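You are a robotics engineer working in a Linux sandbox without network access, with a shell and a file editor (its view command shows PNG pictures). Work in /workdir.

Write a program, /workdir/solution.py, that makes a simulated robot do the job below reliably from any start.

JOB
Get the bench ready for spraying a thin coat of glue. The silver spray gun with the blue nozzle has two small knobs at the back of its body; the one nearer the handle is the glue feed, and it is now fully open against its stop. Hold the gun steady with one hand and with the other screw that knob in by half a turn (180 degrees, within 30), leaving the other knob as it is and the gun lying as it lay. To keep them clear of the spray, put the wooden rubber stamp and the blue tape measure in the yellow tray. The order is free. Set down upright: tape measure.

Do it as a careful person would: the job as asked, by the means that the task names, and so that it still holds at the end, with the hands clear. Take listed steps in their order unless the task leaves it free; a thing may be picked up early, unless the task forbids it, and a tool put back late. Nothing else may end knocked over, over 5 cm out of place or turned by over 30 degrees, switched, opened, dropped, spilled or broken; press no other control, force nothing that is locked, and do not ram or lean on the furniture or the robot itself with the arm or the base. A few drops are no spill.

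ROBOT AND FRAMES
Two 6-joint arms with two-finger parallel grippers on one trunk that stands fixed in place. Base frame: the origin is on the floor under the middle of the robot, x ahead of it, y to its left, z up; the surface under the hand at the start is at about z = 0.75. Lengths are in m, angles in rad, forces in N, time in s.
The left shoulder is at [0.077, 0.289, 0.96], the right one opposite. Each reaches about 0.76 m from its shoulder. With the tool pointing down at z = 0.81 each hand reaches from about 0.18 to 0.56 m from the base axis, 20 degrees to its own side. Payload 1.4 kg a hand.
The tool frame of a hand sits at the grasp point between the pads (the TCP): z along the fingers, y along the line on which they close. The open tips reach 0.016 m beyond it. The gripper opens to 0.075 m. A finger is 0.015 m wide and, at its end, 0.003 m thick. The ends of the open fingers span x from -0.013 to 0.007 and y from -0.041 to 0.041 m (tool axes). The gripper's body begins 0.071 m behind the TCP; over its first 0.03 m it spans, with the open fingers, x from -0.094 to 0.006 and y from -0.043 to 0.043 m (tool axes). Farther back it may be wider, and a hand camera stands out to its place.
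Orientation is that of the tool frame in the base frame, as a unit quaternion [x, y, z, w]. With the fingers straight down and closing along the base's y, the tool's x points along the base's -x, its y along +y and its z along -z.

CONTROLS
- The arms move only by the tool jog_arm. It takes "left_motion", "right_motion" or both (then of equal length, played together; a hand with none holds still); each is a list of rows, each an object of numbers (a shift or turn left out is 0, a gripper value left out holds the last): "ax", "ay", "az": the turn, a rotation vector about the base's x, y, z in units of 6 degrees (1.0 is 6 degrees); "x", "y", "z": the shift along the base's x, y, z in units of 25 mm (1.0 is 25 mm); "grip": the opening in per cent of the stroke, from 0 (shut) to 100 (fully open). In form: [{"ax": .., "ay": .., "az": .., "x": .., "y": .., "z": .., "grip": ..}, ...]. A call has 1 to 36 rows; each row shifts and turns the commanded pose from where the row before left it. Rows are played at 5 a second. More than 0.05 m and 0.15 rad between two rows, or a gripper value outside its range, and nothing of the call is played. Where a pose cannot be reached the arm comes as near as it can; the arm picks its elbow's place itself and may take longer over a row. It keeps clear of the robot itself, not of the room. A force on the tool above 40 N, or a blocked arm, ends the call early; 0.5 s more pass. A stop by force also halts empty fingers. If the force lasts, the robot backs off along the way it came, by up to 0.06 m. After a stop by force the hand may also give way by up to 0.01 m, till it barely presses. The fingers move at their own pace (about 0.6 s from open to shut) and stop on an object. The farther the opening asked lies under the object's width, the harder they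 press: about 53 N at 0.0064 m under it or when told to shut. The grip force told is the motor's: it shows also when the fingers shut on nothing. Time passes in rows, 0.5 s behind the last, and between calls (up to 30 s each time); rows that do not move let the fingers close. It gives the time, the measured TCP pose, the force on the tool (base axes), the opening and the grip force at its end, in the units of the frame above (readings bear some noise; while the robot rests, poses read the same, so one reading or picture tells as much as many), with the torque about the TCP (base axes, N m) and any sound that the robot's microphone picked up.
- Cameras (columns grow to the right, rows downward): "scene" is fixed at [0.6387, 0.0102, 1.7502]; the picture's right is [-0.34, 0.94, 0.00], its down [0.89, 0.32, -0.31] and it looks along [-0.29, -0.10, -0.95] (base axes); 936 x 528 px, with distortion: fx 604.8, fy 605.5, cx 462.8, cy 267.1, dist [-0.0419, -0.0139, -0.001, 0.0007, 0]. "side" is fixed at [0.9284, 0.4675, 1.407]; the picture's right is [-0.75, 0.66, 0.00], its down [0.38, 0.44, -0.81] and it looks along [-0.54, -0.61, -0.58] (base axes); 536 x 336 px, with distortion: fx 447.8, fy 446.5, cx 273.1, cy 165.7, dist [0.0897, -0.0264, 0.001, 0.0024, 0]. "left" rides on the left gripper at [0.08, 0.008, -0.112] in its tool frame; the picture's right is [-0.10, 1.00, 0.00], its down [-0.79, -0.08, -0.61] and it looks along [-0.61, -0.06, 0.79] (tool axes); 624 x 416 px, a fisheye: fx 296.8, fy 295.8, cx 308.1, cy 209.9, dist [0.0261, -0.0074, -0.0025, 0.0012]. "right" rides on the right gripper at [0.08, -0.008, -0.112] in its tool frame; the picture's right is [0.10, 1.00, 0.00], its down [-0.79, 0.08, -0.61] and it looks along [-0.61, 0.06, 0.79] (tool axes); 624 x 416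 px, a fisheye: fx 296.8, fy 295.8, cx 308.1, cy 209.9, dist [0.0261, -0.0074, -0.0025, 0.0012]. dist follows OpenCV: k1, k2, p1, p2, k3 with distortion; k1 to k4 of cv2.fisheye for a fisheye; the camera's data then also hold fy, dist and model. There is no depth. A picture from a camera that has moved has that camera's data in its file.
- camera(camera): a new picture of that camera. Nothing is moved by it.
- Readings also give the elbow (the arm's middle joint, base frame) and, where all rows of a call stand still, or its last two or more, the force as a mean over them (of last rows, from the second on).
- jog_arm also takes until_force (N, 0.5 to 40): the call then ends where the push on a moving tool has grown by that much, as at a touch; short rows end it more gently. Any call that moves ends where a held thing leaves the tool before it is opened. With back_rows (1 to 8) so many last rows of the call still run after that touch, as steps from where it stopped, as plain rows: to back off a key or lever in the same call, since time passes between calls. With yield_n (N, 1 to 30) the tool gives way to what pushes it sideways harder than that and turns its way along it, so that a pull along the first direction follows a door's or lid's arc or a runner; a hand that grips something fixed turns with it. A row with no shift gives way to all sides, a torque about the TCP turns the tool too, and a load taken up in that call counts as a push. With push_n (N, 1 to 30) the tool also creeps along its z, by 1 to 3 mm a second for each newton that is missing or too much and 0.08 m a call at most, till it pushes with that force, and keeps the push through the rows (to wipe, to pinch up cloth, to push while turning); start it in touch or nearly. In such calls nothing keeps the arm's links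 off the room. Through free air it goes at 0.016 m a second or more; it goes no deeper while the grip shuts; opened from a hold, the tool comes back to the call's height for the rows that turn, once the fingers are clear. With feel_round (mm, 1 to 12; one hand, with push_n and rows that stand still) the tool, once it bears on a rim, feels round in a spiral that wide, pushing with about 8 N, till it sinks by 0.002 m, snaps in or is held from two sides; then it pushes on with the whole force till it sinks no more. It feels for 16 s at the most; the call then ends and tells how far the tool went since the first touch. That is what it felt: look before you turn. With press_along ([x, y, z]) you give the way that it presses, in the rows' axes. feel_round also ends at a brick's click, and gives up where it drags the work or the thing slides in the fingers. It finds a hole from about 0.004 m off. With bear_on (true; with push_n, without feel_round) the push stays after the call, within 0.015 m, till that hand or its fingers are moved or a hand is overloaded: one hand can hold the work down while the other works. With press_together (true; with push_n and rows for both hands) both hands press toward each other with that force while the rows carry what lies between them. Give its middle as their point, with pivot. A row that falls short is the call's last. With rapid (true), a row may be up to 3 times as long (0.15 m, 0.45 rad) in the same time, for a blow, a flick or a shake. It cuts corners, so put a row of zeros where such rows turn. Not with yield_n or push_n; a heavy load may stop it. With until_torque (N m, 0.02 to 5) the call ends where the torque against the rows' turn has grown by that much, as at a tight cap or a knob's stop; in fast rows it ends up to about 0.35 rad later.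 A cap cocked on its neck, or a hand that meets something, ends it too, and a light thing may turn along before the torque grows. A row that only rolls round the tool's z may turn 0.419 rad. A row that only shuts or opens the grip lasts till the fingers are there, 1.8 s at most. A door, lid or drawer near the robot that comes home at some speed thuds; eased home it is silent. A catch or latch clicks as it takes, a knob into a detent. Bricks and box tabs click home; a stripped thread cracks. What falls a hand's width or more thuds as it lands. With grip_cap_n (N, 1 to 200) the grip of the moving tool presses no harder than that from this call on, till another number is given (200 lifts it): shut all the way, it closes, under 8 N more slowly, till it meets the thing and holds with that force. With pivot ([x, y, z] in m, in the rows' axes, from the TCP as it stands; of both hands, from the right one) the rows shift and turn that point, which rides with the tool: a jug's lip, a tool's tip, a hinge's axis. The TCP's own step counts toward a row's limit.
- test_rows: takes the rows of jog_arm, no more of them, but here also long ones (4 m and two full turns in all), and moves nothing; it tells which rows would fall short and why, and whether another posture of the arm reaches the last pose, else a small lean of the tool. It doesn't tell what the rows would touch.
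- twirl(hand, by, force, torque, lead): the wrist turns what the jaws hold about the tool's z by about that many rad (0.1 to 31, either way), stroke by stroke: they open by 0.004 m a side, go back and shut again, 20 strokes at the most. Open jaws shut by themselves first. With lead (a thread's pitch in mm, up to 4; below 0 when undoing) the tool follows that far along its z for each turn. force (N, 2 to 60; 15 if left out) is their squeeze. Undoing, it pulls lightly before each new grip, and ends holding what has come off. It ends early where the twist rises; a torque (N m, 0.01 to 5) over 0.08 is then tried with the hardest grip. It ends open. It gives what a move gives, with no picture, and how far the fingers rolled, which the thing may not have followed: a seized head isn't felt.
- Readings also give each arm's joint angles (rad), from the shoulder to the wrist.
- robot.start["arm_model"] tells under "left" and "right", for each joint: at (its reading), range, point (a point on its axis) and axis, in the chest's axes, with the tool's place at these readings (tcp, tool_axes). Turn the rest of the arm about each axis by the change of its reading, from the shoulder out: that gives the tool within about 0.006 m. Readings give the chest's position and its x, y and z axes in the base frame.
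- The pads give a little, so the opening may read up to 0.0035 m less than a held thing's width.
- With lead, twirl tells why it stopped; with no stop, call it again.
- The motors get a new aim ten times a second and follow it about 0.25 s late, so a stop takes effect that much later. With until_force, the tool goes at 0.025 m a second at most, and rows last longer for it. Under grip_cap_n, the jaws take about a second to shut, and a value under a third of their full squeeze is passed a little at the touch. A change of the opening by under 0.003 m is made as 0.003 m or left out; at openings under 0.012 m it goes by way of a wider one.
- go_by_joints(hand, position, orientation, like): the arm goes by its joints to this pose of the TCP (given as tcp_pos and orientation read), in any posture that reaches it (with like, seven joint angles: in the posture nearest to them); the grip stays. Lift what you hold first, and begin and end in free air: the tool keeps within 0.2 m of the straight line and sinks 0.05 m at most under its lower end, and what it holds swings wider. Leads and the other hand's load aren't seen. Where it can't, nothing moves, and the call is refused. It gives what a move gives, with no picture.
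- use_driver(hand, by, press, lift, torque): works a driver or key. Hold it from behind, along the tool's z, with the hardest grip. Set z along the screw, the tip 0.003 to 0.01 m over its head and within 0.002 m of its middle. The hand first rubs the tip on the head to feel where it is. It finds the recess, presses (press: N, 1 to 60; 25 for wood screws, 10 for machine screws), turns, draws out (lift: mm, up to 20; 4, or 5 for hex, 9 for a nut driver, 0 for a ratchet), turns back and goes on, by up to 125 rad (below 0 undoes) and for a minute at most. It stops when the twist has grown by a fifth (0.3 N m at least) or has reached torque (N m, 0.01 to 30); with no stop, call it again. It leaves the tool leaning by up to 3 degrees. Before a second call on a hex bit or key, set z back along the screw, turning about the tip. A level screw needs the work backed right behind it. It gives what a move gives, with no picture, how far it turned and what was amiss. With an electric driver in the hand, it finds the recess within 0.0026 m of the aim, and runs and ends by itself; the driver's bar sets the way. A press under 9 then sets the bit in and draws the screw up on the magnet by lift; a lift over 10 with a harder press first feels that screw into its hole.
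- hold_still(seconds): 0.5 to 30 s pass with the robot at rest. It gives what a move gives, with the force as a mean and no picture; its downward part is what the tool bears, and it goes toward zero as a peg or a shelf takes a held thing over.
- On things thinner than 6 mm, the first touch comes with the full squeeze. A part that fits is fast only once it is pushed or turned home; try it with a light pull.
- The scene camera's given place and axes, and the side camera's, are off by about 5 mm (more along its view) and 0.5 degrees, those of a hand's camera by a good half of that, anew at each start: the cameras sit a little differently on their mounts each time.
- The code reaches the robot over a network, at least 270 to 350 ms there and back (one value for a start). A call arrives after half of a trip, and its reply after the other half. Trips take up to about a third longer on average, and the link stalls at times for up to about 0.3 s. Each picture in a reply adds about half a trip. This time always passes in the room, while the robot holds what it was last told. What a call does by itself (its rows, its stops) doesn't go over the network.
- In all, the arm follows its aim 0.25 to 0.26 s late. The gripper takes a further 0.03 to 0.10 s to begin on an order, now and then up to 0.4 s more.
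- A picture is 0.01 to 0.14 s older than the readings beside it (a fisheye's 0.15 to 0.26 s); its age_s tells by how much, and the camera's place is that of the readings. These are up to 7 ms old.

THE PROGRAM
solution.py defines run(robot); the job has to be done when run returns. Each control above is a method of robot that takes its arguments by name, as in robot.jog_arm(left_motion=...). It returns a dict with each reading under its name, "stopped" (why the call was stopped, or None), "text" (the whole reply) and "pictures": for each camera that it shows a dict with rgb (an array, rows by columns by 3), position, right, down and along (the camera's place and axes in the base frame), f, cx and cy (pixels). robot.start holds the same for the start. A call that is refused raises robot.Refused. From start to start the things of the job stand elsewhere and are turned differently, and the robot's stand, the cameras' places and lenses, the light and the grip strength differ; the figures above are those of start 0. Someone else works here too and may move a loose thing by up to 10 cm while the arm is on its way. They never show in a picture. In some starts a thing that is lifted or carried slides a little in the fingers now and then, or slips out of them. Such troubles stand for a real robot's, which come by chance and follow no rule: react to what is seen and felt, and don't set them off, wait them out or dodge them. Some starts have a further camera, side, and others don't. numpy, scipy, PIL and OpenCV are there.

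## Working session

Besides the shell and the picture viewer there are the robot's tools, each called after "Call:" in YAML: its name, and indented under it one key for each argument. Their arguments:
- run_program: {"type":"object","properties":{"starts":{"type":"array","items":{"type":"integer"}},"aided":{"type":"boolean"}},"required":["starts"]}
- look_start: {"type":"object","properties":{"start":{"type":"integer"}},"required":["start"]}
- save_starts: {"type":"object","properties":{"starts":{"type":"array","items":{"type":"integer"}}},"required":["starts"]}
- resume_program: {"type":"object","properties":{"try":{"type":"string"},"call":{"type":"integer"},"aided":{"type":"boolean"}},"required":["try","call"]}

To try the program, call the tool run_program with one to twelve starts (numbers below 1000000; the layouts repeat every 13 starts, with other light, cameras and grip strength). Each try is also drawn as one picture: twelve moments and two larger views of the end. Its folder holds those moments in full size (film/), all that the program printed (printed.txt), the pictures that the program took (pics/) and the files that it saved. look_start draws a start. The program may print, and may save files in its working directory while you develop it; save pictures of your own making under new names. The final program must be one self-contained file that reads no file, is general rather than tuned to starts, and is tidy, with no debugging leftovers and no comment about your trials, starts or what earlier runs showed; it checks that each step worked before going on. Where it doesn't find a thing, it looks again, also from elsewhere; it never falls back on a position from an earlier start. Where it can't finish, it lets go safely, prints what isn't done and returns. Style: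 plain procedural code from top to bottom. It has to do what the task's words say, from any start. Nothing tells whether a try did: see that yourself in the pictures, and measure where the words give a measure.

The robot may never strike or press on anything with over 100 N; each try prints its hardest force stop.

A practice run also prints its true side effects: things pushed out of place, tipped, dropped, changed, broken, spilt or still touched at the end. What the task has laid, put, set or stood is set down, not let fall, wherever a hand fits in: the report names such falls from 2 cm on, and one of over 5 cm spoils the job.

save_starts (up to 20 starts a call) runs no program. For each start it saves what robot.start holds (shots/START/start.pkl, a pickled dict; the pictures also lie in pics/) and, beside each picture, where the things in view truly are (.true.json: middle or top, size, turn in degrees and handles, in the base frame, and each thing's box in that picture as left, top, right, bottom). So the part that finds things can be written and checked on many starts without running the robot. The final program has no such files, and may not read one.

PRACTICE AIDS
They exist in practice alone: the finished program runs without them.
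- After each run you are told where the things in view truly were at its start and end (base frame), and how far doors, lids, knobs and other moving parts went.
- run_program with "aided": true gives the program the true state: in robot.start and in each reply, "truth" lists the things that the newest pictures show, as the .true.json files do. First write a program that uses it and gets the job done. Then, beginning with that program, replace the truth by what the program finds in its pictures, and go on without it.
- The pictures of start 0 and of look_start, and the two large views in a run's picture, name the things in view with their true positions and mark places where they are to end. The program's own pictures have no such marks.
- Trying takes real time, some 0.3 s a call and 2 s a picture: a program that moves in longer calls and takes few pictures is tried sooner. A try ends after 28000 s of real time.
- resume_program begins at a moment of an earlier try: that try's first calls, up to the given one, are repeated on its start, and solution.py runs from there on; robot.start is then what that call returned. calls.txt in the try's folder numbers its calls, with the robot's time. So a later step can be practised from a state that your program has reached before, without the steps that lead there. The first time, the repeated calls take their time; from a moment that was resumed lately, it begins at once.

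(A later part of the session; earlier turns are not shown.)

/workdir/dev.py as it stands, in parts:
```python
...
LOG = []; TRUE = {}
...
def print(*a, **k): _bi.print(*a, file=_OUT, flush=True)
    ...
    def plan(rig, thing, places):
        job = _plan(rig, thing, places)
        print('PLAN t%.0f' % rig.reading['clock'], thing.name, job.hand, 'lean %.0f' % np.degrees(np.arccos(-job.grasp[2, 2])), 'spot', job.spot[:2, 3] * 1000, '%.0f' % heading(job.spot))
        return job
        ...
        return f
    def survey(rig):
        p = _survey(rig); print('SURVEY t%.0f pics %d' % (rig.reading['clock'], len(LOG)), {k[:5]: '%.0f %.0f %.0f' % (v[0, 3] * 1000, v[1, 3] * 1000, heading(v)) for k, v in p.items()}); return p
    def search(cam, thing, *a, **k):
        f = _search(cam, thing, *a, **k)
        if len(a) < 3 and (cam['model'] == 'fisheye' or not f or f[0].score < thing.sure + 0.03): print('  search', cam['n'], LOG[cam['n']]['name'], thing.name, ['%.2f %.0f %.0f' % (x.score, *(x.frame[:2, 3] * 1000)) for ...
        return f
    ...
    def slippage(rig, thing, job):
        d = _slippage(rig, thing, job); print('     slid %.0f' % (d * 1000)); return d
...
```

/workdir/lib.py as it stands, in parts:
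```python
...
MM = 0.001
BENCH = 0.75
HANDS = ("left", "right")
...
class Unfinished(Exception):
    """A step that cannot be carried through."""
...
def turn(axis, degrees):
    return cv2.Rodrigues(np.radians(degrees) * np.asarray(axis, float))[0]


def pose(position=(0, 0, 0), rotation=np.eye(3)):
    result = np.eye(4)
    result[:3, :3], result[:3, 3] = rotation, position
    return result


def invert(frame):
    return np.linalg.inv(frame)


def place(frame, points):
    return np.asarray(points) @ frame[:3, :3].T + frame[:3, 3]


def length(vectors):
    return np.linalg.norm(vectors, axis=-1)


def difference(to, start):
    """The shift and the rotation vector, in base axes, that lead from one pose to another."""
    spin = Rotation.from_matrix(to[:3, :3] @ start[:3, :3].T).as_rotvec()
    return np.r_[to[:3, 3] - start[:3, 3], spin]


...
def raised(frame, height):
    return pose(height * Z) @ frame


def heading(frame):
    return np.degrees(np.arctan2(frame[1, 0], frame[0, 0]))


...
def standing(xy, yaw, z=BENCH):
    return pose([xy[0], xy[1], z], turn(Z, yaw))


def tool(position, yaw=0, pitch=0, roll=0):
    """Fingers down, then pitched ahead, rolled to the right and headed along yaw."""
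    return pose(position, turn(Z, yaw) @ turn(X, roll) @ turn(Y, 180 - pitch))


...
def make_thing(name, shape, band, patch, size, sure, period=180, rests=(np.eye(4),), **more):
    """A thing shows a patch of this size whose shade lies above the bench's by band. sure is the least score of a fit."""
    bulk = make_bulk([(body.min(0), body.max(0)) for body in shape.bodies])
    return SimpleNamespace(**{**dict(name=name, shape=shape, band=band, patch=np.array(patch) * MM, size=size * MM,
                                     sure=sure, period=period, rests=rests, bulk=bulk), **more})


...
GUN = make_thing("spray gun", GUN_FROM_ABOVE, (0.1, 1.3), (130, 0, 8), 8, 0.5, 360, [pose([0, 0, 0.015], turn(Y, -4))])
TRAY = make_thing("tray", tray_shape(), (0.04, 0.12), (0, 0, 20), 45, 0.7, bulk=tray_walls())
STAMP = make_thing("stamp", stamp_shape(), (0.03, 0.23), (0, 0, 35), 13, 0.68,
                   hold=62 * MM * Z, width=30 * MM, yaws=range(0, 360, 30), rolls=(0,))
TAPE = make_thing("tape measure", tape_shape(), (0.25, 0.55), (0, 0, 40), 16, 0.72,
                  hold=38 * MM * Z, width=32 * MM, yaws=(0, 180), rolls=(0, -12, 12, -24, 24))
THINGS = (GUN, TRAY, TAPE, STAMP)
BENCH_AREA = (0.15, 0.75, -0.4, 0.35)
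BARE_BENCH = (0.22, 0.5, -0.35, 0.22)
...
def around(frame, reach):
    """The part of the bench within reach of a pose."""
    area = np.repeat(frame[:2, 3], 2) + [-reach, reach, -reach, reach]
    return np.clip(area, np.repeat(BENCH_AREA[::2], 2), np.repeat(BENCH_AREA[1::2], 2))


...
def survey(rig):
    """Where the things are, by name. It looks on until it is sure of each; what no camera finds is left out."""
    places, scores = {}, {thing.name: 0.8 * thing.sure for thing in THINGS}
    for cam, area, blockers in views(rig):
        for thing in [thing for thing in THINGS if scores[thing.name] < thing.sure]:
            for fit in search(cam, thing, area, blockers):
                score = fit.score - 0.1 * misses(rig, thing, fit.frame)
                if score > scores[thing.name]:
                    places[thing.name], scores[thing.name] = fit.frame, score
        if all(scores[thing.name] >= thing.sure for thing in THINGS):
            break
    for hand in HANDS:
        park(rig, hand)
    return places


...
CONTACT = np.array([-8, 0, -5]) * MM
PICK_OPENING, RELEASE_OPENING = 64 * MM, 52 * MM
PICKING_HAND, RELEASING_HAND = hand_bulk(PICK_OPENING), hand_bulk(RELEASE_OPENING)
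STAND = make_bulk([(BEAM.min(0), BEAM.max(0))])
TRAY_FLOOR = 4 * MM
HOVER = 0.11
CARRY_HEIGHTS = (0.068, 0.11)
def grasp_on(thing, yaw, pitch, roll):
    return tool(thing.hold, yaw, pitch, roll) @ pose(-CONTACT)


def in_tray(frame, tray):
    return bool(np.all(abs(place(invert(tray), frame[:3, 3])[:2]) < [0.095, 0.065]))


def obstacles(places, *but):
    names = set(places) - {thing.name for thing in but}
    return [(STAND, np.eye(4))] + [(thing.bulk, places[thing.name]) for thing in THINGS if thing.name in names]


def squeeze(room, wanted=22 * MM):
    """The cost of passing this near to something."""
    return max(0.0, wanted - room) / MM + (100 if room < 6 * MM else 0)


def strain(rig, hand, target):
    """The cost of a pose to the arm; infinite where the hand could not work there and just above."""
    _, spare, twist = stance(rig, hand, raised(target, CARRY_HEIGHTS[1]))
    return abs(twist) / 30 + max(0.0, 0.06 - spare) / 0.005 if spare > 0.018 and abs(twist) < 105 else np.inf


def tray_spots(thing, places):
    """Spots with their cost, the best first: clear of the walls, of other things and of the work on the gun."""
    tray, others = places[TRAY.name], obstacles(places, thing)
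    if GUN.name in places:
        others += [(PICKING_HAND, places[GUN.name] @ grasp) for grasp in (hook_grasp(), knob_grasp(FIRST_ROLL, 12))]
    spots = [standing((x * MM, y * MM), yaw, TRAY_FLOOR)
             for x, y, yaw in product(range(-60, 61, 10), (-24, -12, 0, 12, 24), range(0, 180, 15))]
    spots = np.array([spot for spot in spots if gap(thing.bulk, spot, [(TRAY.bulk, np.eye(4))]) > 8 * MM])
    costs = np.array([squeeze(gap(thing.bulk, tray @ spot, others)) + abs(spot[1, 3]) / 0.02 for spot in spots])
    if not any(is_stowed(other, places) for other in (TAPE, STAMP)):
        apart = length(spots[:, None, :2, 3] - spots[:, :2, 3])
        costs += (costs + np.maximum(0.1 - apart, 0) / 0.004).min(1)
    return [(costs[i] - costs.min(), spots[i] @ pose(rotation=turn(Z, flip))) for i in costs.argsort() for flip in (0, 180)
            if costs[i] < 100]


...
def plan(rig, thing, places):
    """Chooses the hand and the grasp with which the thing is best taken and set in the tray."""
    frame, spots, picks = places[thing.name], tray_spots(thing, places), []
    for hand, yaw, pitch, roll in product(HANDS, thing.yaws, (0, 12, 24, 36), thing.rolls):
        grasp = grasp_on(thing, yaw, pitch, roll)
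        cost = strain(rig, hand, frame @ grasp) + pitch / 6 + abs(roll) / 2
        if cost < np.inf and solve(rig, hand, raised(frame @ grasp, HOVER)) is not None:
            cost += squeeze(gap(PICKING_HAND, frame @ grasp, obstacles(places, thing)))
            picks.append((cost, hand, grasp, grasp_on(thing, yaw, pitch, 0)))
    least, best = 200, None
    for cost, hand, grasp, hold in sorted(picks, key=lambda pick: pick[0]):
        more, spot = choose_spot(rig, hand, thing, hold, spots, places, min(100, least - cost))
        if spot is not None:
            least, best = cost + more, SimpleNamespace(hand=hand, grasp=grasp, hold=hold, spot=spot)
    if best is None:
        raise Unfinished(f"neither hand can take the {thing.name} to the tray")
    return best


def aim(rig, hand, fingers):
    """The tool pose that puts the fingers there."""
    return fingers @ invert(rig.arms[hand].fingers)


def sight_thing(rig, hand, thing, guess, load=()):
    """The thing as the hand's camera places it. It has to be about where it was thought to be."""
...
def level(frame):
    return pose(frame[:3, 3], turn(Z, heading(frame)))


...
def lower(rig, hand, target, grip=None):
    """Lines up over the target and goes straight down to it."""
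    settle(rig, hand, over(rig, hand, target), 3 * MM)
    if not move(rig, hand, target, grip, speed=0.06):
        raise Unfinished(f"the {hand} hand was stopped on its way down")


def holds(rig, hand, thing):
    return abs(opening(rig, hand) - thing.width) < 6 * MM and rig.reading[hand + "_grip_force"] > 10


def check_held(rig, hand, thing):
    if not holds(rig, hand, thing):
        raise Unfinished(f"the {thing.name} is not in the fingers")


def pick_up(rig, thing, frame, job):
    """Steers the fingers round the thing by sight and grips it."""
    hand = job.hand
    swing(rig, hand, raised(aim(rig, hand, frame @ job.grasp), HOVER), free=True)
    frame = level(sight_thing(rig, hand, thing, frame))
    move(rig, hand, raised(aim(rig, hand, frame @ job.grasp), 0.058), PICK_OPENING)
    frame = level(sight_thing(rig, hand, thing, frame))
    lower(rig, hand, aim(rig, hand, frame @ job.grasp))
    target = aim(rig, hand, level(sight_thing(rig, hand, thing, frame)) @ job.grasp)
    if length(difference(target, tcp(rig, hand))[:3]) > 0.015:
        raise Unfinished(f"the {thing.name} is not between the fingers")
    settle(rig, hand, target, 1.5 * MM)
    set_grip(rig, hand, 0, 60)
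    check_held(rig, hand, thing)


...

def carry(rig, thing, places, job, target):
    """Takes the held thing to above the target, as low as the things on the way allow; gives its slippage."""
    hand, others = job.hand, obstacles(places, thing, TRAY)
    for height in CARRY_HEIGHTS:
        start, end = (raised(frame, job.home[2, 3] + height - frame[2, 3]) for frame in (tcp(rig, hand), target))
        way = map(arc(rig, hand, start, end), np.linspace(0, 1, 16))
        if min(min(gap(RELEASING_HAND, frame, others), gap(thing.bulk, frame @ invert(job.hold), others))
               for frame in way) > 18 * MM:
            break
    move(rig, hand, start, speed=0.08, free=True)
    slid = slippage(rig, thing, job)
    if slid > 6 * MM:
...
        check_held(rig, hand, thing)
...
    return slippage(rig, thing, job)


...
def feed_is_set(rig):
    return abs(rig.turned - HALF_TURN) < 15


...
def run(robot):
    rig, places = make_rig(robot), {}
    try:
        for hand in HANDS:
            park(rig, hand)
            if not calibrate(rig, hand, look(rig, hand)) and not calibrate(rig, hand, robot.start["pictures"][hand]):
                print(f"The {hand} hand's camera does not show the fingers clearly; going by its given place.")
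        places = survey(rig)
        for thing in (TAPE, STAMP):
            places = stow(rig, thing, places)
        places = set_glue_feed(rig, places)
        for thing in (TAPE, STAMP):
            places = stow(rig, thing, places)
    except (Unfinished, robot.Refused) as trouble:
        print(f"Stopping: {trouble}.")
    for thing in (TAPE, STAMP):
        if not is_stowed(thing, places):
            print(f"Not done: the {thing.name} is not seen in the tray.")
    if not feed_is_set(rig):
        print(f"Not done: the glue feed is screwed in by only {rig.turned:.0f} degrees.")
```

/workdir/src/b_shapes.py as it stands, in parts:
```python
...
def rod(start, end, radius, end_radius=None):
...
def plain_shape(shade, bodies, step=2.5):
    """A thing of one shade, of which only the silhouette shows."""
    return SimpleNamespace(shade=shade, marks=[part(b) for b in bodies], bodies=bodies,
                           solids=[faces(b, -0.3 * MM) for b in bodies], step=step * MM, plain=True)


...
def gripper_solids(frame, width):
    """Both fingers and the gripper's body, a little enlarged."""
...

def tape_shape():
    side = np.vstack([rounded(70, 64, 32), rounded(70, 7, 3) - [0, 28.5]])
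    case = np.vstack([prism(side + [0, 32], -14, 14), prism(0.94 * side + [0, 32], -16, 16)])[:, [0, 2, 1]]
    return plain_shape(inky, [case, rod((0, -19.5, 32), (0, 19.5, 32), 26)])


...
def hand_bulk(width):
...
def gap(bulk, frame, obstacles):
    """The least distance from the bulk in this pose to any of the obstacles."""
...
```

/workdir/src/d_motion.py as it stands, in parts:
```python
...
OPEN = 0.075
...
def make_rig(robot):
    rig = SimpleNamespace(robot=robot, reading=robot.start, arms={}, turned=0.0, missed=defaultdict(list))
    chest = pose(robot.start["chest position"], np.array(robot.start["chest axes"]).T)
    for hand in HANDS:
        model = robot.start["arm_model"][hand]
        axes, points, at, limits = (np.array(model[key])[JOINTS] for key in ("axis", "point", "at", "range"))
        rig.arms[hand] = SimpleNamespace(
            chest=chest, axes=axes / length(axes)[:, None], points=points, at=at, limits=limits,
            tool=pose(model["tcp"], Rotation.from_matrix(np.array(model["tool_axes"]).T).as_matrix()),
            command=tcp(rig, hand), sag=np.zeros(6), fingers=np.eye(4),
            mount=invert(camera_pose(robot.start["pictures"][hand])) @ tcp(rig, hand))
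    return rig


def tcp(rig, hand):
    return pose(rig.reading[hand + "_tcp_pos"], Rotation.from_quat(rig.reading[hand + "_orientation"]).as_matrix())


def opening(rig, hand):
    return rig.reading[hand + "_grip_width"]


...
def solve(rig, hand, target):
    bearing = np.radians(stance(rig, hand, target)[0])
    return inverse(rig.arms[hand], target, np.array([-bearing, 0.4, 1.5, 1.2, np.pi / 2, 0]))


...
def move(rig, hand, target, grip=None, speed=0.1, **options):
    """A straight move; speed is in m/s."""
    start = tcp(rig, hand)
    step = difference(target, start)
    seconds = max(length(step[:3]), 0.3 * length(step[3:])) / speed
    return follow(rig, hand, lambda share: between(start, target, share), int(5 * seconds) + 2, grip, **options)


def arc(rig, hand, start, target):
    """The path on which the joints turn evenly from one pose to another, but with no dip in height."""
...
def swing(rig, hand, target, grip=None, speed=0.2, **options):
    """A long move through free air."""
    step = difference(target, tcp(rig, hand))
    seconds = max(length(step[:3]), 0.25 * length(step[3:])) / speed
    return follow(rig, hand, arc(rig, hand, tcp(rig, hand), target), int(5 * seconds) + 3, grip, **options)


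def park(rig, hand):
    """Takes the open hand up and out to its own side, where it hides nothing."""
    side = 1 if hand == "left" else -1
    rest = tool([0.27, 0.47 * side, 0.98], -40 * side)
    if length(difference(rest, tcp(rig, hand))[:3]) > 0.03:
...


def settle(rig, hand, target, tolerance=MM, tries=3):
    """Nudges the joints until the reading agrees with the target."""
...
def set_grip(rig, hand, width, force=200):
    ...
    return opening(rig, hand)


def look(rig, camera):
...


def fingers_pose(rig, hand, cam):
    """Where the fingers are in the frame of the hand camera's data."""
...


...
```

```bash
cd /workdir; python3 - <<'E'
def rep(p,a,b,n=1):
    s=open(p).read(); assert s.count(a)>=1,(p,a); s=s.replace(a,b) if n==0 else s.replace(a,b,n); open(p,'w').write(s)
rep('src/b_shapes.py','''def tape_shape():
''','''def tape_shape(rotation=np.eye(3)):
    """The tape measure upright, or turned on to another face."""
''')
rep('src/b_shapes.py','''    return plain_shape(inky, [case, rod((0, -19.5, 32), (0, 19.5, 32), 26)])
''','''    bodies = [(body - 32 * MM * Z) @ rotation.T for body in (case, rod((0, -19.5, 32), (0, 19.5, 32), 26))]
    return plain_shape(inky, [body - np.vstack(bodies)[:, 2].min() * Z for body in bodies])
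''')
rep('src/e_find.py','''THINGS = (GUN, TRAY, TAPE, STAMP)
''','''ON_END = make_thing(TAPE.name, tape_shape(turn(Y, -90)), TAPE.band, (0, 0, 40), 16, TAPE.sure, 360,
                    hold=35 * MM * Z, width=32 * MM, tilts=(82,))
ON_SIDE = make_thing(TAPE.name, tape_shape(turn(X, 90)), TAPE.band, (0, 0, 25), 22, TAPE.sure, 360,
                     hold=19 * MM * Z, width=64 * MM, tilts=(82, -82))
THINGS = (GUN, TRAY, TAPE, STAMP)
''')
rep('src/e_find.py','def survey(rig):','def survey(rig, things=THINGS):')
rep('src/e_find.py','''        for thing in [thing for thing in THINGS if scores''','''        for thing in [thing for thing in things if scores''')
p='src/f_stow.py'; s=open(p).read()
s=s.replace('''PICK_OPENING, RELEASE_OPENING = 64 * MM, 52 * MM
PICKING_HAND, RELEASING_HAND = hand_bulk(PICK_OPENING), hand_bulk(RELEASE_OPENING)
''','''PICK_PLAY, RELEASE_PLAY = 32 * MM, 20 * MM  # how much wider than the thing the fingers open
PICKING_HAND, RELEASING_HAND = hand_bulk(TAPE.width + PICK_PLAY), hand_bulk(TAPE.width + RELEASE_PLAY)
''')
s=s.replace('0.058), PICK_OPENING)','0.058), thing.width + PICK_PLAY)')
s=s.replace('''        cost = strain(rig, hand, frame @ grasp) + pitch / 6 + abs(roll) / 2
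        if cost < np.inf and solve(rig, hand, raised(frame @ grasp, HOVER)) is not None:
            cost += squeeze(gap(PICKING_HAND, frame @ grasp, obstacles(places, thing)))
            picks.append((cost, hand, grasp, grasp_on(thing, yaw, pitch, 0)))
''','''        cost = effort(rig, hand, frame @ grasp, obstacles(places, thing)) + pitch / 6 + abs(roll) / 2
        picks.append((cost, hand, grasp, grasp_on(thing, yaw, pitch, 0)))
''')
s=s.replace('''def tray_spots(''','''def effort(rig, hand, target, others):
    """The cost of coming down to a pose with the open hand."""
    cost = strain(rig, hand, target)
    if cost == np.inf or solve(rig, hand, raised(target, HOVER)) is None:
        return np.inf
    return cost + squeeze(gap(PICKING_HAND, target, others))


def tray_spots(''')
a=s.index('def carry(')
s=s[:a]+'''def carry(rig, thing, job, target, others):
    """Takes the held thing to above the target, as low as the things on the way allow; gives its slippage."""
    hand = job.hand
    for height in CARRY_HEIGHTS:
        start, end = (raised(frame, job.home[2, 3] + height - frame[2, 3]) for frame in (tcp(rig, hand), target))
        way = map(arc(rig, hand, start, end), np.linspace(0, 1, 16))
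        if min(min(gap(RELEASING_HAND, frame, others), gap(thing.bulk, frame @ invert(job.hold), others))
               for frame in way) > 18 * MM:
            break
    move(rig, hand, start, speed=0.08, free=True)
    slid = slippage(rig, thing, job)
    if slid > 6 * MM:
        move(rig, hand, raised(start, slid), speed=0.08, free=True)
        check_held(rig, hand, thing)
    swing(rig, hand, raised(end, slid), speed=0.12, free=True)
    return slippage(rig, thing, job)


def set_down(rig, hand, target, slid):
    """Lowers the load until the arm feels it stand, then opens the fingers."""
    for height in np.arange(slid - 2 * MM, -24 * MM, -7 * MM):
        goal = raised(target, height)
        if not move(rig, hand, goal, speed=0.03) or tcp(rig, hand)[2, 3] - goal[2, 3] > 3.5 * MM:
            break
    move(rig, hand, tcp(rig, hand))
    set_grip(rig, hand, opening(rig, hand) + RELEASE_PLAY)


def put_in_tray(rig, thing, places, job):
    hand, tray, spot = job.hand, places[TRAY.name], job.spot @ job.hold
    slid = carry(rig, thing, job, aim(rig, hand, tray @ spot), obstacles(places, thing, TRAY))
    load = [place(invert(raised(job.hold, slid)), body) for body in thing.shape.bodies]
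    tray = sight_thing(rig, hand, TRAY, tray, load)
    lower(rig, hand, raised(aim(rig, hand, tray @ spot), slid + 0.018))
    tray = sight_thing(rig, hand, TRAY, tray, load)
    settle(rig, hand, raised(aim(rig, hand, tray @ spot), slid + 0.014), 3 * MM)
    check_held(rig, hand, thing)
    set_down(rig, hand, aim(rig, hand, tray @ spot), slid)


def put_on_bench(rig, thing, places, job, target):
    slid = carry(rig, thing, job, target, obstacles(places, thing))
    lower(rig, job.hand, raised(target, slid + 0.014))
    set_down(rig, job.hand, target, slid)


def fetch(rig, thing, places, job):
    """One go at moving the thing. If that fails with the thing in hand, it is put back."""
    hand = job.hand
    try:
        pick_up(rig, thing, places[thing.name], job)
        job.home, unloaded = tcp(rig, hand), rig.arms[hand].sag
        try:
            if job.to_tray:
                put_in_tray(rig, thing, places, job)
            else:
                put_on_bench(rig, thing, places, job, aim(rig, hand, job.spot @ job.hold))
        finally:
            if holds(rig, hand, thing):
                put_on_bench(rig, thing, places, job, job.home)
            rig.arms[hand].sag = unloaded
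    finally:
        move(rig, hand, raised(tcp(rig, hand), max(0, BENCH + 0.14 - tcp(rig, hand)[2, 3])), speed=0.08)
        park(rig, hand)


def is_stowed(thing, places):
    return thing.name in places and TRAY.name in places and in_tray(places[thing.name], places[TRAY.name])


def stow(rig, thing, places):
    """Gives where the things are once this one is in the tray, or after six goes at it."""
    for _ in range(6):
        if is_stowed(thing, places):
            break
        try:
            if thing.name in places and TRAY.name in places:
                fetch(rig, thing, places, plan(rig, thing, places))
        except Unfinished as trouble:
            print(f"Looking again: {trouble}.")
            if thing is TAPE and rig.upright:
                rig.upright = stand_up(rig)
        places = survey(rig)
    return places
'''
s=s.replace('hold=hold, spot=spot)','hold=hold, spot=spot, to_tray=True)')
open(p,'w').write(s)
open('src/f_turn.py','w').write('''

# ---------------------------------------------------------------------- standing the tape measure up again
# A toppled tape measure is taken with the hand leaning one way and set down with the hand leaning the other,
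# which turns it on to its next face: from its side on to an end, and from an end on to its base.

TIP_CONTACT = np.array([-2, 0, 7]) * MM
LEANS = (45, -37)
BENCH_SPOTS = [standing((x, y), yaw) for x, y, yaw
               in product((0.3, 0.37, 0.44), np.linspace(-0.27, 0.18, 7), range(0, 360, 30))]


def inspect(rig, places):
    """How the tape measure lies, and where, as a hand's camera shows it from the side."""
    if TAPE.name not in places:
        raise Unfinished(f"the {TAPE.name} is not found")
    frame = level(places[TAPE.name])
    stands = [(hand, frame @ pose(rotation=turn(Z, side + askew)) @ tool([-0.06, 0, 0.03], pitch=24), abs(askew))
              for hand, side, askew in product(HANDS, (-90, 90), (0, -20, 20))]
    hand, stand, _ = min(stands, key=lambda option: effort(rig, option[0], option[1], []) + option[2] / 5)
    swing(rig, hand, raised(stand, HOVER), free=True)
    cam = look(rig, hand)
    blockers = gripper_solids(fingers_pose(rig, hand, cam), opening(rig, hand))
    park(rig, hand)
    fits = [(fit, lie) for lie in (TAPE, ON_END, ON_SIDE) for fit in search(cam, lie, around(frame, 0.08), blockers, 2)]
    fit, lie = max(fits, key=lambda pair: pair[0].score, default=(None, None))
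    if fit is None or fit.score < 0.8 * TAPE.sure:
        rig.missed[TAPE.name].append(frame[:2, 3])
        raise Unfinished(f"the {hand} hand's camera does not see the {TAPE.name} where it was")
    return lie, level(fit.frame)


def turning_grasps(lie):
    """Leaning grasps, each with the pose that the thing has on a spot when the hand leans the other way."""
    for tilt in lie.tilts:
        for yaw, pitch in zip((0, 180) if tilt > 0 else (180, 0), LEANS):
            yield tool(lie.hold, yaw, pitch) @ pose(-TIP_CONTACT), pose(36 * MM * Z, turn(Y, tilt)) @ pose(-lie.hold)


def plan_turn(rig, lie, places):
    """Chooses how to turn the thing. Where the hand has no room to lean, it is first moved to where it has."""
    frame, others = places[lie.name], obstacles(places, lie)
    turning = list(turning_grasps(lie))
    shifting = [(tool(lie.hold, yaw, pitch, roll) @ pose(-TIP_CONTACT), np.eye(4))
                for yaw, pitch, roll in product((0, 180), (0, 20), (0,))]
    rooms = [squeeze(gap(lie.bulk, spot, others), 0.05) + 20 * length(difference(spot, frame)[:2]) for spot in BENCH_SPOTS]
    onward = [60 + min(effort(rig, hand, spot @ turning[0][0], others) for hand in HANDS) for spot in BENCH_SPOTS]
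    least, best = 200, None
    for (grasps, costs), hand in product([(turning, np.array(rooms)), (shifting, np.add(rooms, onward))], HANDS):
        for grasp, after in grasps:
            pick = effort(rig, hand, frame @ grasp, others)
            for i in costs.argsort():
                if pick + costs[i] >= least:
                    break
                spot = BENCH_SPOTS[i] @ after
                cost = pick + costs[i] + effort(rig, hand, spot @ grasp, others)
                if cost < least:
                    least, best = cost, SimpleNamespace(hand=hand, grasp=grasp, hold=grasp, spot=spot, to_tray=False)
    if best is None:
        raise Unfinished(f"neither hand can take the toppled {lie.name}")
    return best


def stand_up(rig):
    """Sees how the tape measure lies after a mishap, and turns it until it is upright. Tells whether it is."""
    for _ in range(8):
        try:
            places = survey(rig, THINGS + (ON_END, ON_SIDE))
            lie, places[TAPE.name] = inspect(rig, places)
            if lie is TAPE:
                return True
            fetch(rig, lie, places, plan_turn(rig, lie, places))
        except Unfinished as trouble:
            print(f"Looking again: {trouble}.")
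    return False
''')
rep('src/d_motion.py','turned=0.0, missed','turned=0.0, upright=True, missed')
rep('src/h_run.py','''    if not feed_is_set(rig):''','''    if not rig.upright:
        print(f"Not done: the {TAPE.name} is not seen to stand upright.")
    if not feed_is_set(rig):''')
p='dev.py'; s=open(p).read()
s=s.replace('''    def survey(rig):
        p = _survey(rig);''','''    def survey(rig, *a):
        p = _survey(rig, *a);''')
s=s.replace("print('  search', cam['n'], LOG[cam['n']]['name'], thing.name, ['%.2f %.0f %.0f' % (x.score, *(x.frame[:2, 3] * 1000))","print('  search', cam['n'], LOG[cam['n']]['name'], nm(thing), ['%.2f %.0f %.0f %.0f' % (x.score, *(x.frame[:2, 3] * 1000), heading(x.frame))")
s+='''
def nm(t): return 'END' if t is ON_END else 'SIDE' if t is ON_SIDE else t.name
_inspect, _plan_turn, _put_in_tray = inspect, plan_turn, put_in_tray
def inspect(rig, places):
    global search
    old = search
    def search(cam, thing, *a, **k):
        f = _search(cam, thing, *a, **k); print('  inspect', cam['n'], nm(thing), ['%.2f %.0f %.0f %.0f' % (x.score, *(x.frame[:2, 3] * 1000), heading(x.frame)) for x in f[:1]]); return f
    try: lie, f = _inspect(rig, places)
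    finally: search = old
    print('LIE', nm(lie), 't%.0f' % rig.reading['clock']); return lie, f
def plan_turn(rig, lie, places):
    t = _tm.time(); job = _plan_turn(rig, lie, places)
    print('TURN', job.hand, 'pitch %.0f' % np.degrees(np.arcsin(-job.grasp[2, 0])), 'to', job.spot[:2, 3] * 1000, '%.0f' % heading(job.spot), 'tilt %.0f' % np.degrees(np.arccos(job.spot[2, 2])), '%.1f s' % (_tm.time() - t)); return job
TOPPLE = None
if TOPPLE:
    _done = []
    def put_in_tray(rig, thing, places, job):
        if _done: return _put_in_tray(rig, thing, places, job)
        _done.append(1); hand, tray = job.hand, places[TRAY.name]
        rng = np.random.default_rng(int(abs(rig.robot.start['left_tcp_pos'][0]) * 1e4))
        start, end = raised(tcp(rig, hand), 0.068), raised(aim(rig, hand, tray @ job.spot @ job.hold), 0.064)
        way = list(map(arc(rig, hand, start, end), np.linspace(0, 1, 60)))
        inside = [np.all(abs(place(invert(tray), f[:3, 3])[:2]) < np.array([0.1, 0.07]) + rng.uniform(*TOPPLE)) for f in way]
        move(rig, hand, start); swing(rig, hand, way[inside.index(True)]); set_grip(rig, hand, OPEN)
        raise Unfinished('test drop')
    def set_glue_feed(rig, places): return places
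'''
open(p,'w').write(s)
E
cat src/[a-z]_*.py > lib.py; python3 p1.py | cut -c1-200; (cat src/[a-z]_*.py; sed 's/^TOPPLE = None/TOPPLE = (-0.025, 0.025)/' dev.py) > solution.py
```

```text
0 | ta l lean  0 tw   -2  -66 sp  91 109 spot [0. 0.] -105 gaps  26  21  29  21 0.3s | st r lean  0 tw  -46  -55 sp 171  91 spot [60. 12.]   90 gaps  65  12  19  80 0.7s
1 | ta l lean  0 tw  -65   34 sp 141  87 spot [-40.   0.]   90 gaps  49  19  32  29 0.4s | st r lean  0 tw    0   22 sp 236 153 spot [40.  0.]   15 gaps  49  18  23  35 0.4s
2 | ta l lean  0 tw  -88  -16 sp  88 127 spot [-40.   0.]  180 gaps  22  22  22  70 0.4s | st r lean 12 tw    3   21 sp 156  91 spot [50. 12.]  -90 gaps  52  18  24 112 0.4s
3 | ta l lean  0 tw  105   18 sp  91 210 spot [-40.   0.]  -90 gaps  27  18  32  87 0.4s | st l lean 12 tw    1    4 sp  87 214 spot [40.  0.]  120 gaps  37  18  29  65 0.5s
4 | ta l lean 12 tw  -49   10 sp  82 162 spot [40.  0.]    0 gaps  36  24  22  50 0.3s | st r lean 24 tw  -43    6 sp 232 118 spot [-50. -12.]  -90 gaps  85  15  24 133 0.6s
5 | ta l lean  0 tw  -90   36 sp  68 204 spot [40.  0.]  -90 gaps  25  19  32 102 0.4s | st r lean  0 tw   34   -1 sp  95 128 spot [-50.   0.]  -90 gaps  35  18  31  98 0.4s
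6 | ta l lean 24 tw  -27   12 sp  87 263 spot [40.  0.]  180 gaps  38  21  22  53 0.4s | st l lean 12 tw   30   -2 sp  88 291 spot [-50.   0.]  -75 gaps  48  22  25 132 0.6s
7 | ta l lean 12 tw   74    5 sp  93 109 spot [40.  0.]   90 gaps  66  18  32  62 0.4s | st r lean  0 tw  -17    6 sp 232 105 spot [-30.   0.]   75 gaps  35  27  29  58 0.4s
8 | ta l lean 12 tw   13    2 sp  92 185 spot [-40.   0.]   45 gaps  28  18  20  71 0.4s | st r lean  0 tw    7   12 sp 219 149 spot [50.  0.]  -90 gaps  40  18  31  68 0.3s
9 | ta l lean  0 tw   76  -48 sp 110  89 spot [-30.   0.] -105 gaps  90  21  29  28 0.4s | st r lean  0 tw    8  -56 sp 133 141 spot [50.  0.]  -75 gaps  29  22  25 107 0.4s
10 | ta r lean 24 tw  -35   28 sp 109 101 spot [40.  0.]    0 gaps  27  21  22  63 0.4s | st r lean 36 tw  -14    8 sp 217  79 spot [-40.   0.]   75 gaps  64  16  26  83 0.6s
11 | ta l lean  0 tw  -24   12 sp 101 228 spot [40.  0.]  -90 gaps  25  18  32 100 0.4s | st l lean  0 tw    5   -1 sp 123 193 spot [-40.   0.]  -90 gaps  23  20  36  91 0.4s
12 | ta r lean 24 tw   -8    6 sp 162  90 spot [30.  0.]  105 gaps  36  18  29  75 0.5s | st r lean 24 tw  -17   -4 sp 210  78 spot [-50. -12.] -105 gaps  92  15  21 136 0.7s
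said ok 203 of them unsolved 0 [] least spare solved [ 2.  3.  7.  7.  9. 10. 11. 12.]
```

Call:
run_program:
  starts: [410,411,412,413,414,415]

```text
start 410: the program ran to its end; ended at 1321 s after 482 calls; force stops 0; side effects: tape measure tipped; tape measure was let fall 3 cm into its place; picture: runs/024_start410/film.png
truly, at the start (base frame, m): glue spray gun middle [0.618, -0.128, 0.771], turned 21.0 degrees; glue flow knob middle [0.527, -0.111, 0.765], turned to 360.0 degrees (shut 0.0, open 360.0); check stamp middle [0.307, -0.232, 0.789], turned -124.0 degrees; pad tray top [0.314, -0.051, 0.754], turned -145.0 degrees; tape measure middle [0.469, 0.133, 0.783], turned 50.0 degrees; heel pad tray middle [0.314, -0.051, 0.77], turned -145.0 degrees; spray width knob middle [0.527, -0.088, 0.765], turned to 180.0 degrees (shut 0.0, open 180.0); spray gun trigger middle [0.624, -0.126, 0.771], turned to -0.0 degrees (shut 0.0, open 16.0); medium foam insole middle [0.696, 0.176, 0.755], turned -179.0 degrees; medium foam insole middle [0.7, 0.179, 0.758], turned -180.0 degrees
truly, at the end (base frame, m): glue spray gun middle [0.618, -0.128, 0.771], turned 21.0 degrees; glue flow knob middle [0.527, -0.111, 0.765], turned to 360.0 degrees (shut 0.0, open 360.0); check stamp middle [0.268, -0.08, 0.793], turned -70.0 degrees; pad tray top [0.311, -0.054, 0.754], turned -145.0 degrees; tape measure middle [0.474, 0.107, 0.783], turned -145.0 degrees; blue air hose middle [0.591, -0.649, 0.797]
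truly, parts that move: glue flow knob turns from 0 (shut) to 360 (open) degrees: 360 at the start, 360 to 360 on the way, 360 at the end; spray width knob turns from 0 (shut) to 180 (open) degrees: 180 at the start, 180 to 180 on the way, 180 at the end; spray gun trigger turns from 0 (shut) to 16 (open) degrees: -0 at the start, -0 to -0 on the way, -0 at the end

start 411: the program ran to its end; ended at 172 s after 71 calls; force stops 0; side effects: none; picture: runs/024_start411/film.png
truly, at the start (base frame, m): glue spray gun middle [0.618, -0.128, 0.771], turned 21.0 degrees; glue flow knob middle [0.527, -0.111, 0.765], turned to 360.0 degrees (shut 0.0, open 360.0); check stamp middle [0.306, -0.194, 0.789], turned 151.0 degrees; pad tray top [0.298, -0.006, 0.754], turned -91.0 degrees; tape measure middle [0.431, 0.041, 0.783], turned -22.0 degrees; heel pad tray middle [0.298, -0.006, 0.77], turned -91.0 degrees; spray width knob middle [0.527, -0.088, 0.765], turned to 180.0 degrees (shut 0.0, open 180.0); spray gun trigger middle [0.624, -0.126, 0.771], turned to -0.0 degrees (shut 0.0, open 16.0)
truly, at the end (base frame, m): glue spray gun middle [0.618, -0.128, 0.771], turned 21.0 degrees; glue flow knob middle [0.527, -0.111, 0.765], turned to 360.0 degrees (shut 0.0, open 360.0); check stamp middle [0.27, 0.026, 0.793], turned -174.0 degrees; pad tray top [0.271, -0.009, 0.754], turned -83.0 degrees; tape measure middle [0.274, -0.044, 0.787], turned -82.0 degrees; blue air hose middle [0.591, -0.649, 0.797]
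truly, parts that move: glue flow knob turns from 0 (shut) to 360 (open) degrees: 360 at the start, 360 to 360 on the way, 360 at the end; spray width knob turns from 0 (shut) to 180 (open) degrees: 180 at the start, 180 to 180 on the way, 180 at the end; spray gun trigger turns from 0 (shut) to 16 (open) degrees: -0 at the start, -0 to -0 on the way, -0 at the end

start 412: the program ran to its end; ended at 1436 s after 528 calls; force stops 0; side effects: tape measure was let fall 5 cm into its place; picture: runs/024_start412/film.png
truly, at the start (base frame, m): glue spray gun middle [0.618, -0.128, 0.771], turned 21.0 degrees; glue flow knob middle [0.527, -0.111, 0.765], turned to 360.0 degrees (shut 0.0, open 360.0); check stamp middle [0.38, -0.139, 0.789], turned 156.0 degrees; pad tray top [0.327, 0.0, 0.754], turned -172.0 degrees; tape measure middle [0.461, 0.196, 0.783], turned -114.0 degrees; heel pad tray middle [0.327, 0.0, 0.77], turned -172.0 degrees; spray width knob middle [0.527, -0.088, 0.765], turned to 180.0 degrees (shut 0.0, open 180.0); spray gun trigger middle [0.624, -0.126, 0.771], turned to -0.0 degrees (shut 0.0, open 16.0); crumpled film scrap middle [0.718, -0.259, 0.755]
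truly, at the end (base frame, m): glue spray gun middle [0.618, -0.128, 0.771], turned 21.0 degrees; glue flow knob middle [0.527, -0.111, 0.765], turned to 360.0 degrees (shut 0.0, open 360.0); check stamp middle [0.267, -0.015, 0.793], turned 94.0 degrees; pad tray top [0.325, -0.012, 0.754], turned -176.0 degrees; tape measure middle [0.395, 0.097, 0.783], turned 173.0 degrees; blue air hose middle [0.591, -0.649, 0.797]
truly, parts that move: glue flow knob turns from 0 (shut) to 360 (open) degrees: 360 at the start, 360 to 360 on the way, 360 at the end; spray width knob turns from 0 (shut) to 180 (open) degrees: 180 at the start, 180 to 180 on the way, 180 at the end; spray gun trigger turns from 0 (shut) to 16 (open) degrees: -0 at the start, -0 to -0 on the way, -0 at the end

start 413: the program ran to its end; ended at 282 s after 109 calls; force stops 0; side effects: none; picture: runs/024_start413/film.png
truly, at the start (base frame, m): glue spray gun middle [0.618, -0.128, 0.771], turned 21.0 degrees; glue flow knob middle [0.527, -0.111, 0.765], turned to 360.0 degrees (shut 0.0, open 360.0); check stamp middle [0.442, -0.127, 0.789], turned -76.0 degrees; pad tray top [0.336, 0.145, 0.754], turned -99.0 degrees; tape measure middle [0.442, -0.016, 0.783], turned -174.0 degrees; heel pad tray middle [0.336, 0.145, 0.77], turned -99.0 degrees; spray width knob middle [0.527, -0.088, 0.765], turned to 180.0 degrees (shut 0.0, open 180.0); medium foam insole middle [0.696, 0.176, 0.755], turned -179.0 degrees; medium foam insole middle [0.7, 0.179, 0.758], turned -180.0 degrees; blue air hose middle [0.591, -0.649, 0.797]; spray gun trigger middle [0.624, -0.126, 0.771], turned to -0.0 degrees (shut 0.0, open 16.0)
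truly, at the end (base frame, m): glue spray gun middle [0.618, -0.128, 0.771], turned 21.0 degrees; glue flow knob middle [0.527, -0.111, 0.765], turned to 360.0 degrees (shut 0.0, open 360.0); check stamp middle [0.345, 0.194, 0.793], turned -24.0 degrees; pad tray top [0.336, 0.146, 0.754], turned -99.0 degrees; tape measure middle [0.33, 0.108, 0.787], turned 81.0 degrees; heel pad tray middle [0.336, 0.146, 0.77], turned -99.0 degrees; blue air hose middle [0.591, -0.649, 0.797]
truly, parts that move: glue flow knob turns from 0 (shut) to 360 (open) degrees: 360 at the start, 360 to 360 on the way, 360 at the end; spray width knob turns from 0 (shut) to 180 (open) degrees: 180 at the start, 180 to 180 on the way, 180 at the end; spray gun trigger turns from 0 (shut) to 16 (open) degrees: -0 at the start, -0 to -0 on the way, -0 at the end

start 414: the program ran to its end; ended at 154 s after 67 calls; force stops 0; side effects: none; picture: runs/024_start414/film.png
truly, at the start (base frame, m): glue spray gun middle [0.618, -0.128, 0.771], turned 21.0 degrees; glue flow knob middle [0.527, -0.111, 0.765], turned to 360.0 degrees (shut 0.0, open 360.0); check stamp middle [0.263, -0.006, 0.789], turned -21.0 degrees; pad tray top [0.294, 0.151, 0.754], turned 79.0 degrees; tape measure middle [0.431, 0.155, 0.783], turned -47.0 degrees; heel pad tray middle [0.294, 0.151, 0.77], turned 79.0 degrees; spray width knob middle [0.527, -0.088, 0.765], turned to 180.0 degrees (shut 0.0, open 180.0); blue air hose middle [0.591, -0.649, 0.797]
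truly, at the end (base frame, m): glue spray gun middle [0.618, -0.128, 0.771], turned 21.0 degrees; glue flow knob middle [0.527, -0.111, 0.765], turned to 360.0 degrees (shut 0.0, open 360.0); check stamp middle [0.279, 0.112, 0.793], turned -9.0 degrees; pad tray top [0.29, 0.151, 0.754], turned 80.0 degrees; tape measure middle [0.296, 0.189, 0.787], turned -11.0 degrees; heel pad tray middle [0.29, 0.151, 0.77], turned 80.0 degrees; blue air hose middle [0.591, -0.649, 0.797]
truly, parts that move: glue flow knob turns from 0 (shut) to 360 (open) degrees: 360 at the start, 360 to 360 on the way, 360 at the end; spray width knob turns from 0 (shut) to 180 (open) degrees: 180 at the start, 180 to 180 on the way, 180 at the end; spray gun trigger turns from 0 (shut) to 16 (open) degrees: -0 at the start, -0 to -0 on the way, -0 at the end

start 415: the program ran to its end; ended at 1693 s after 644 calls; force stops 0; side effects: pad tray tipped; tape measure tipped; pad tray on the floor; pad tray was pushed out of place; tape measure was dropped, not set down; picture: runs/024_start415/film.png
truly, at the start (base frame, m): glue spray gun middle [0.618, -0.128, 0.771], turned 21.0 degrees; glue flow knob middle [0.527, -0.111, 0.765], turned to 360.0 degrees (shut 0.0, open 360.0); check stamp middle [0.423, -0.204, 0.789], turned 151.0 degrees; pad tray top [0.299, 0.151, 0.754], turned -41.0 degrees; tape measure middle [0.397, -0.03, 0.783], turned 32.0 degrees; heel pad tray middle [0.299, 0.151, 0.77], turned -41.0 degrees; blue air hose middle [0.591, -0.649, 0.797]; spray width knob middle [0.527, -0.088, 0.765], turned to 180.0 degrees (shut 0.0, open 180.0); blue crate lid middle [0.658, -0.495, 0.757], turned -90.0 degrees; woven sack of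 foam blanks middle [0.708, -0.491, 0.824], turned -89.0 degrees
truly, at the end (base frame, m): glue spray gun middle [0.618, -0.128, 0.771], turned 21.0 degrees; glue flow knob middle [0.527, -0.111, 0.765], turned to 360.0 degrees (shut 0.0, open 360.0); check stamp middle [0.432, -0.204, 0.789], turned 151.0 degrees; tape measure middle [0.344, 0.165, 0.766], turned 63.0 degrees; blue air hose middle [0.591, -0.649, 0.797]; blue crate lid middle [0.658, -0.495, 0.757], turned -90.0 degrees
truly, parts that move: glue flow knob turns from 0 (shut) to 360 (open) degrees: 360 at the start, 360 to 360 on the way, 360 at the end; spray width knob turns from 0 (shut) to 180 (open) degrees: 180 at the start, 180 to 180 on the way, 180 at the end; spray gun trigger turns from 0 (shut) to 16 (open) degrees: -0 at the start, -0 to -0 on the way, -0 at the end
```

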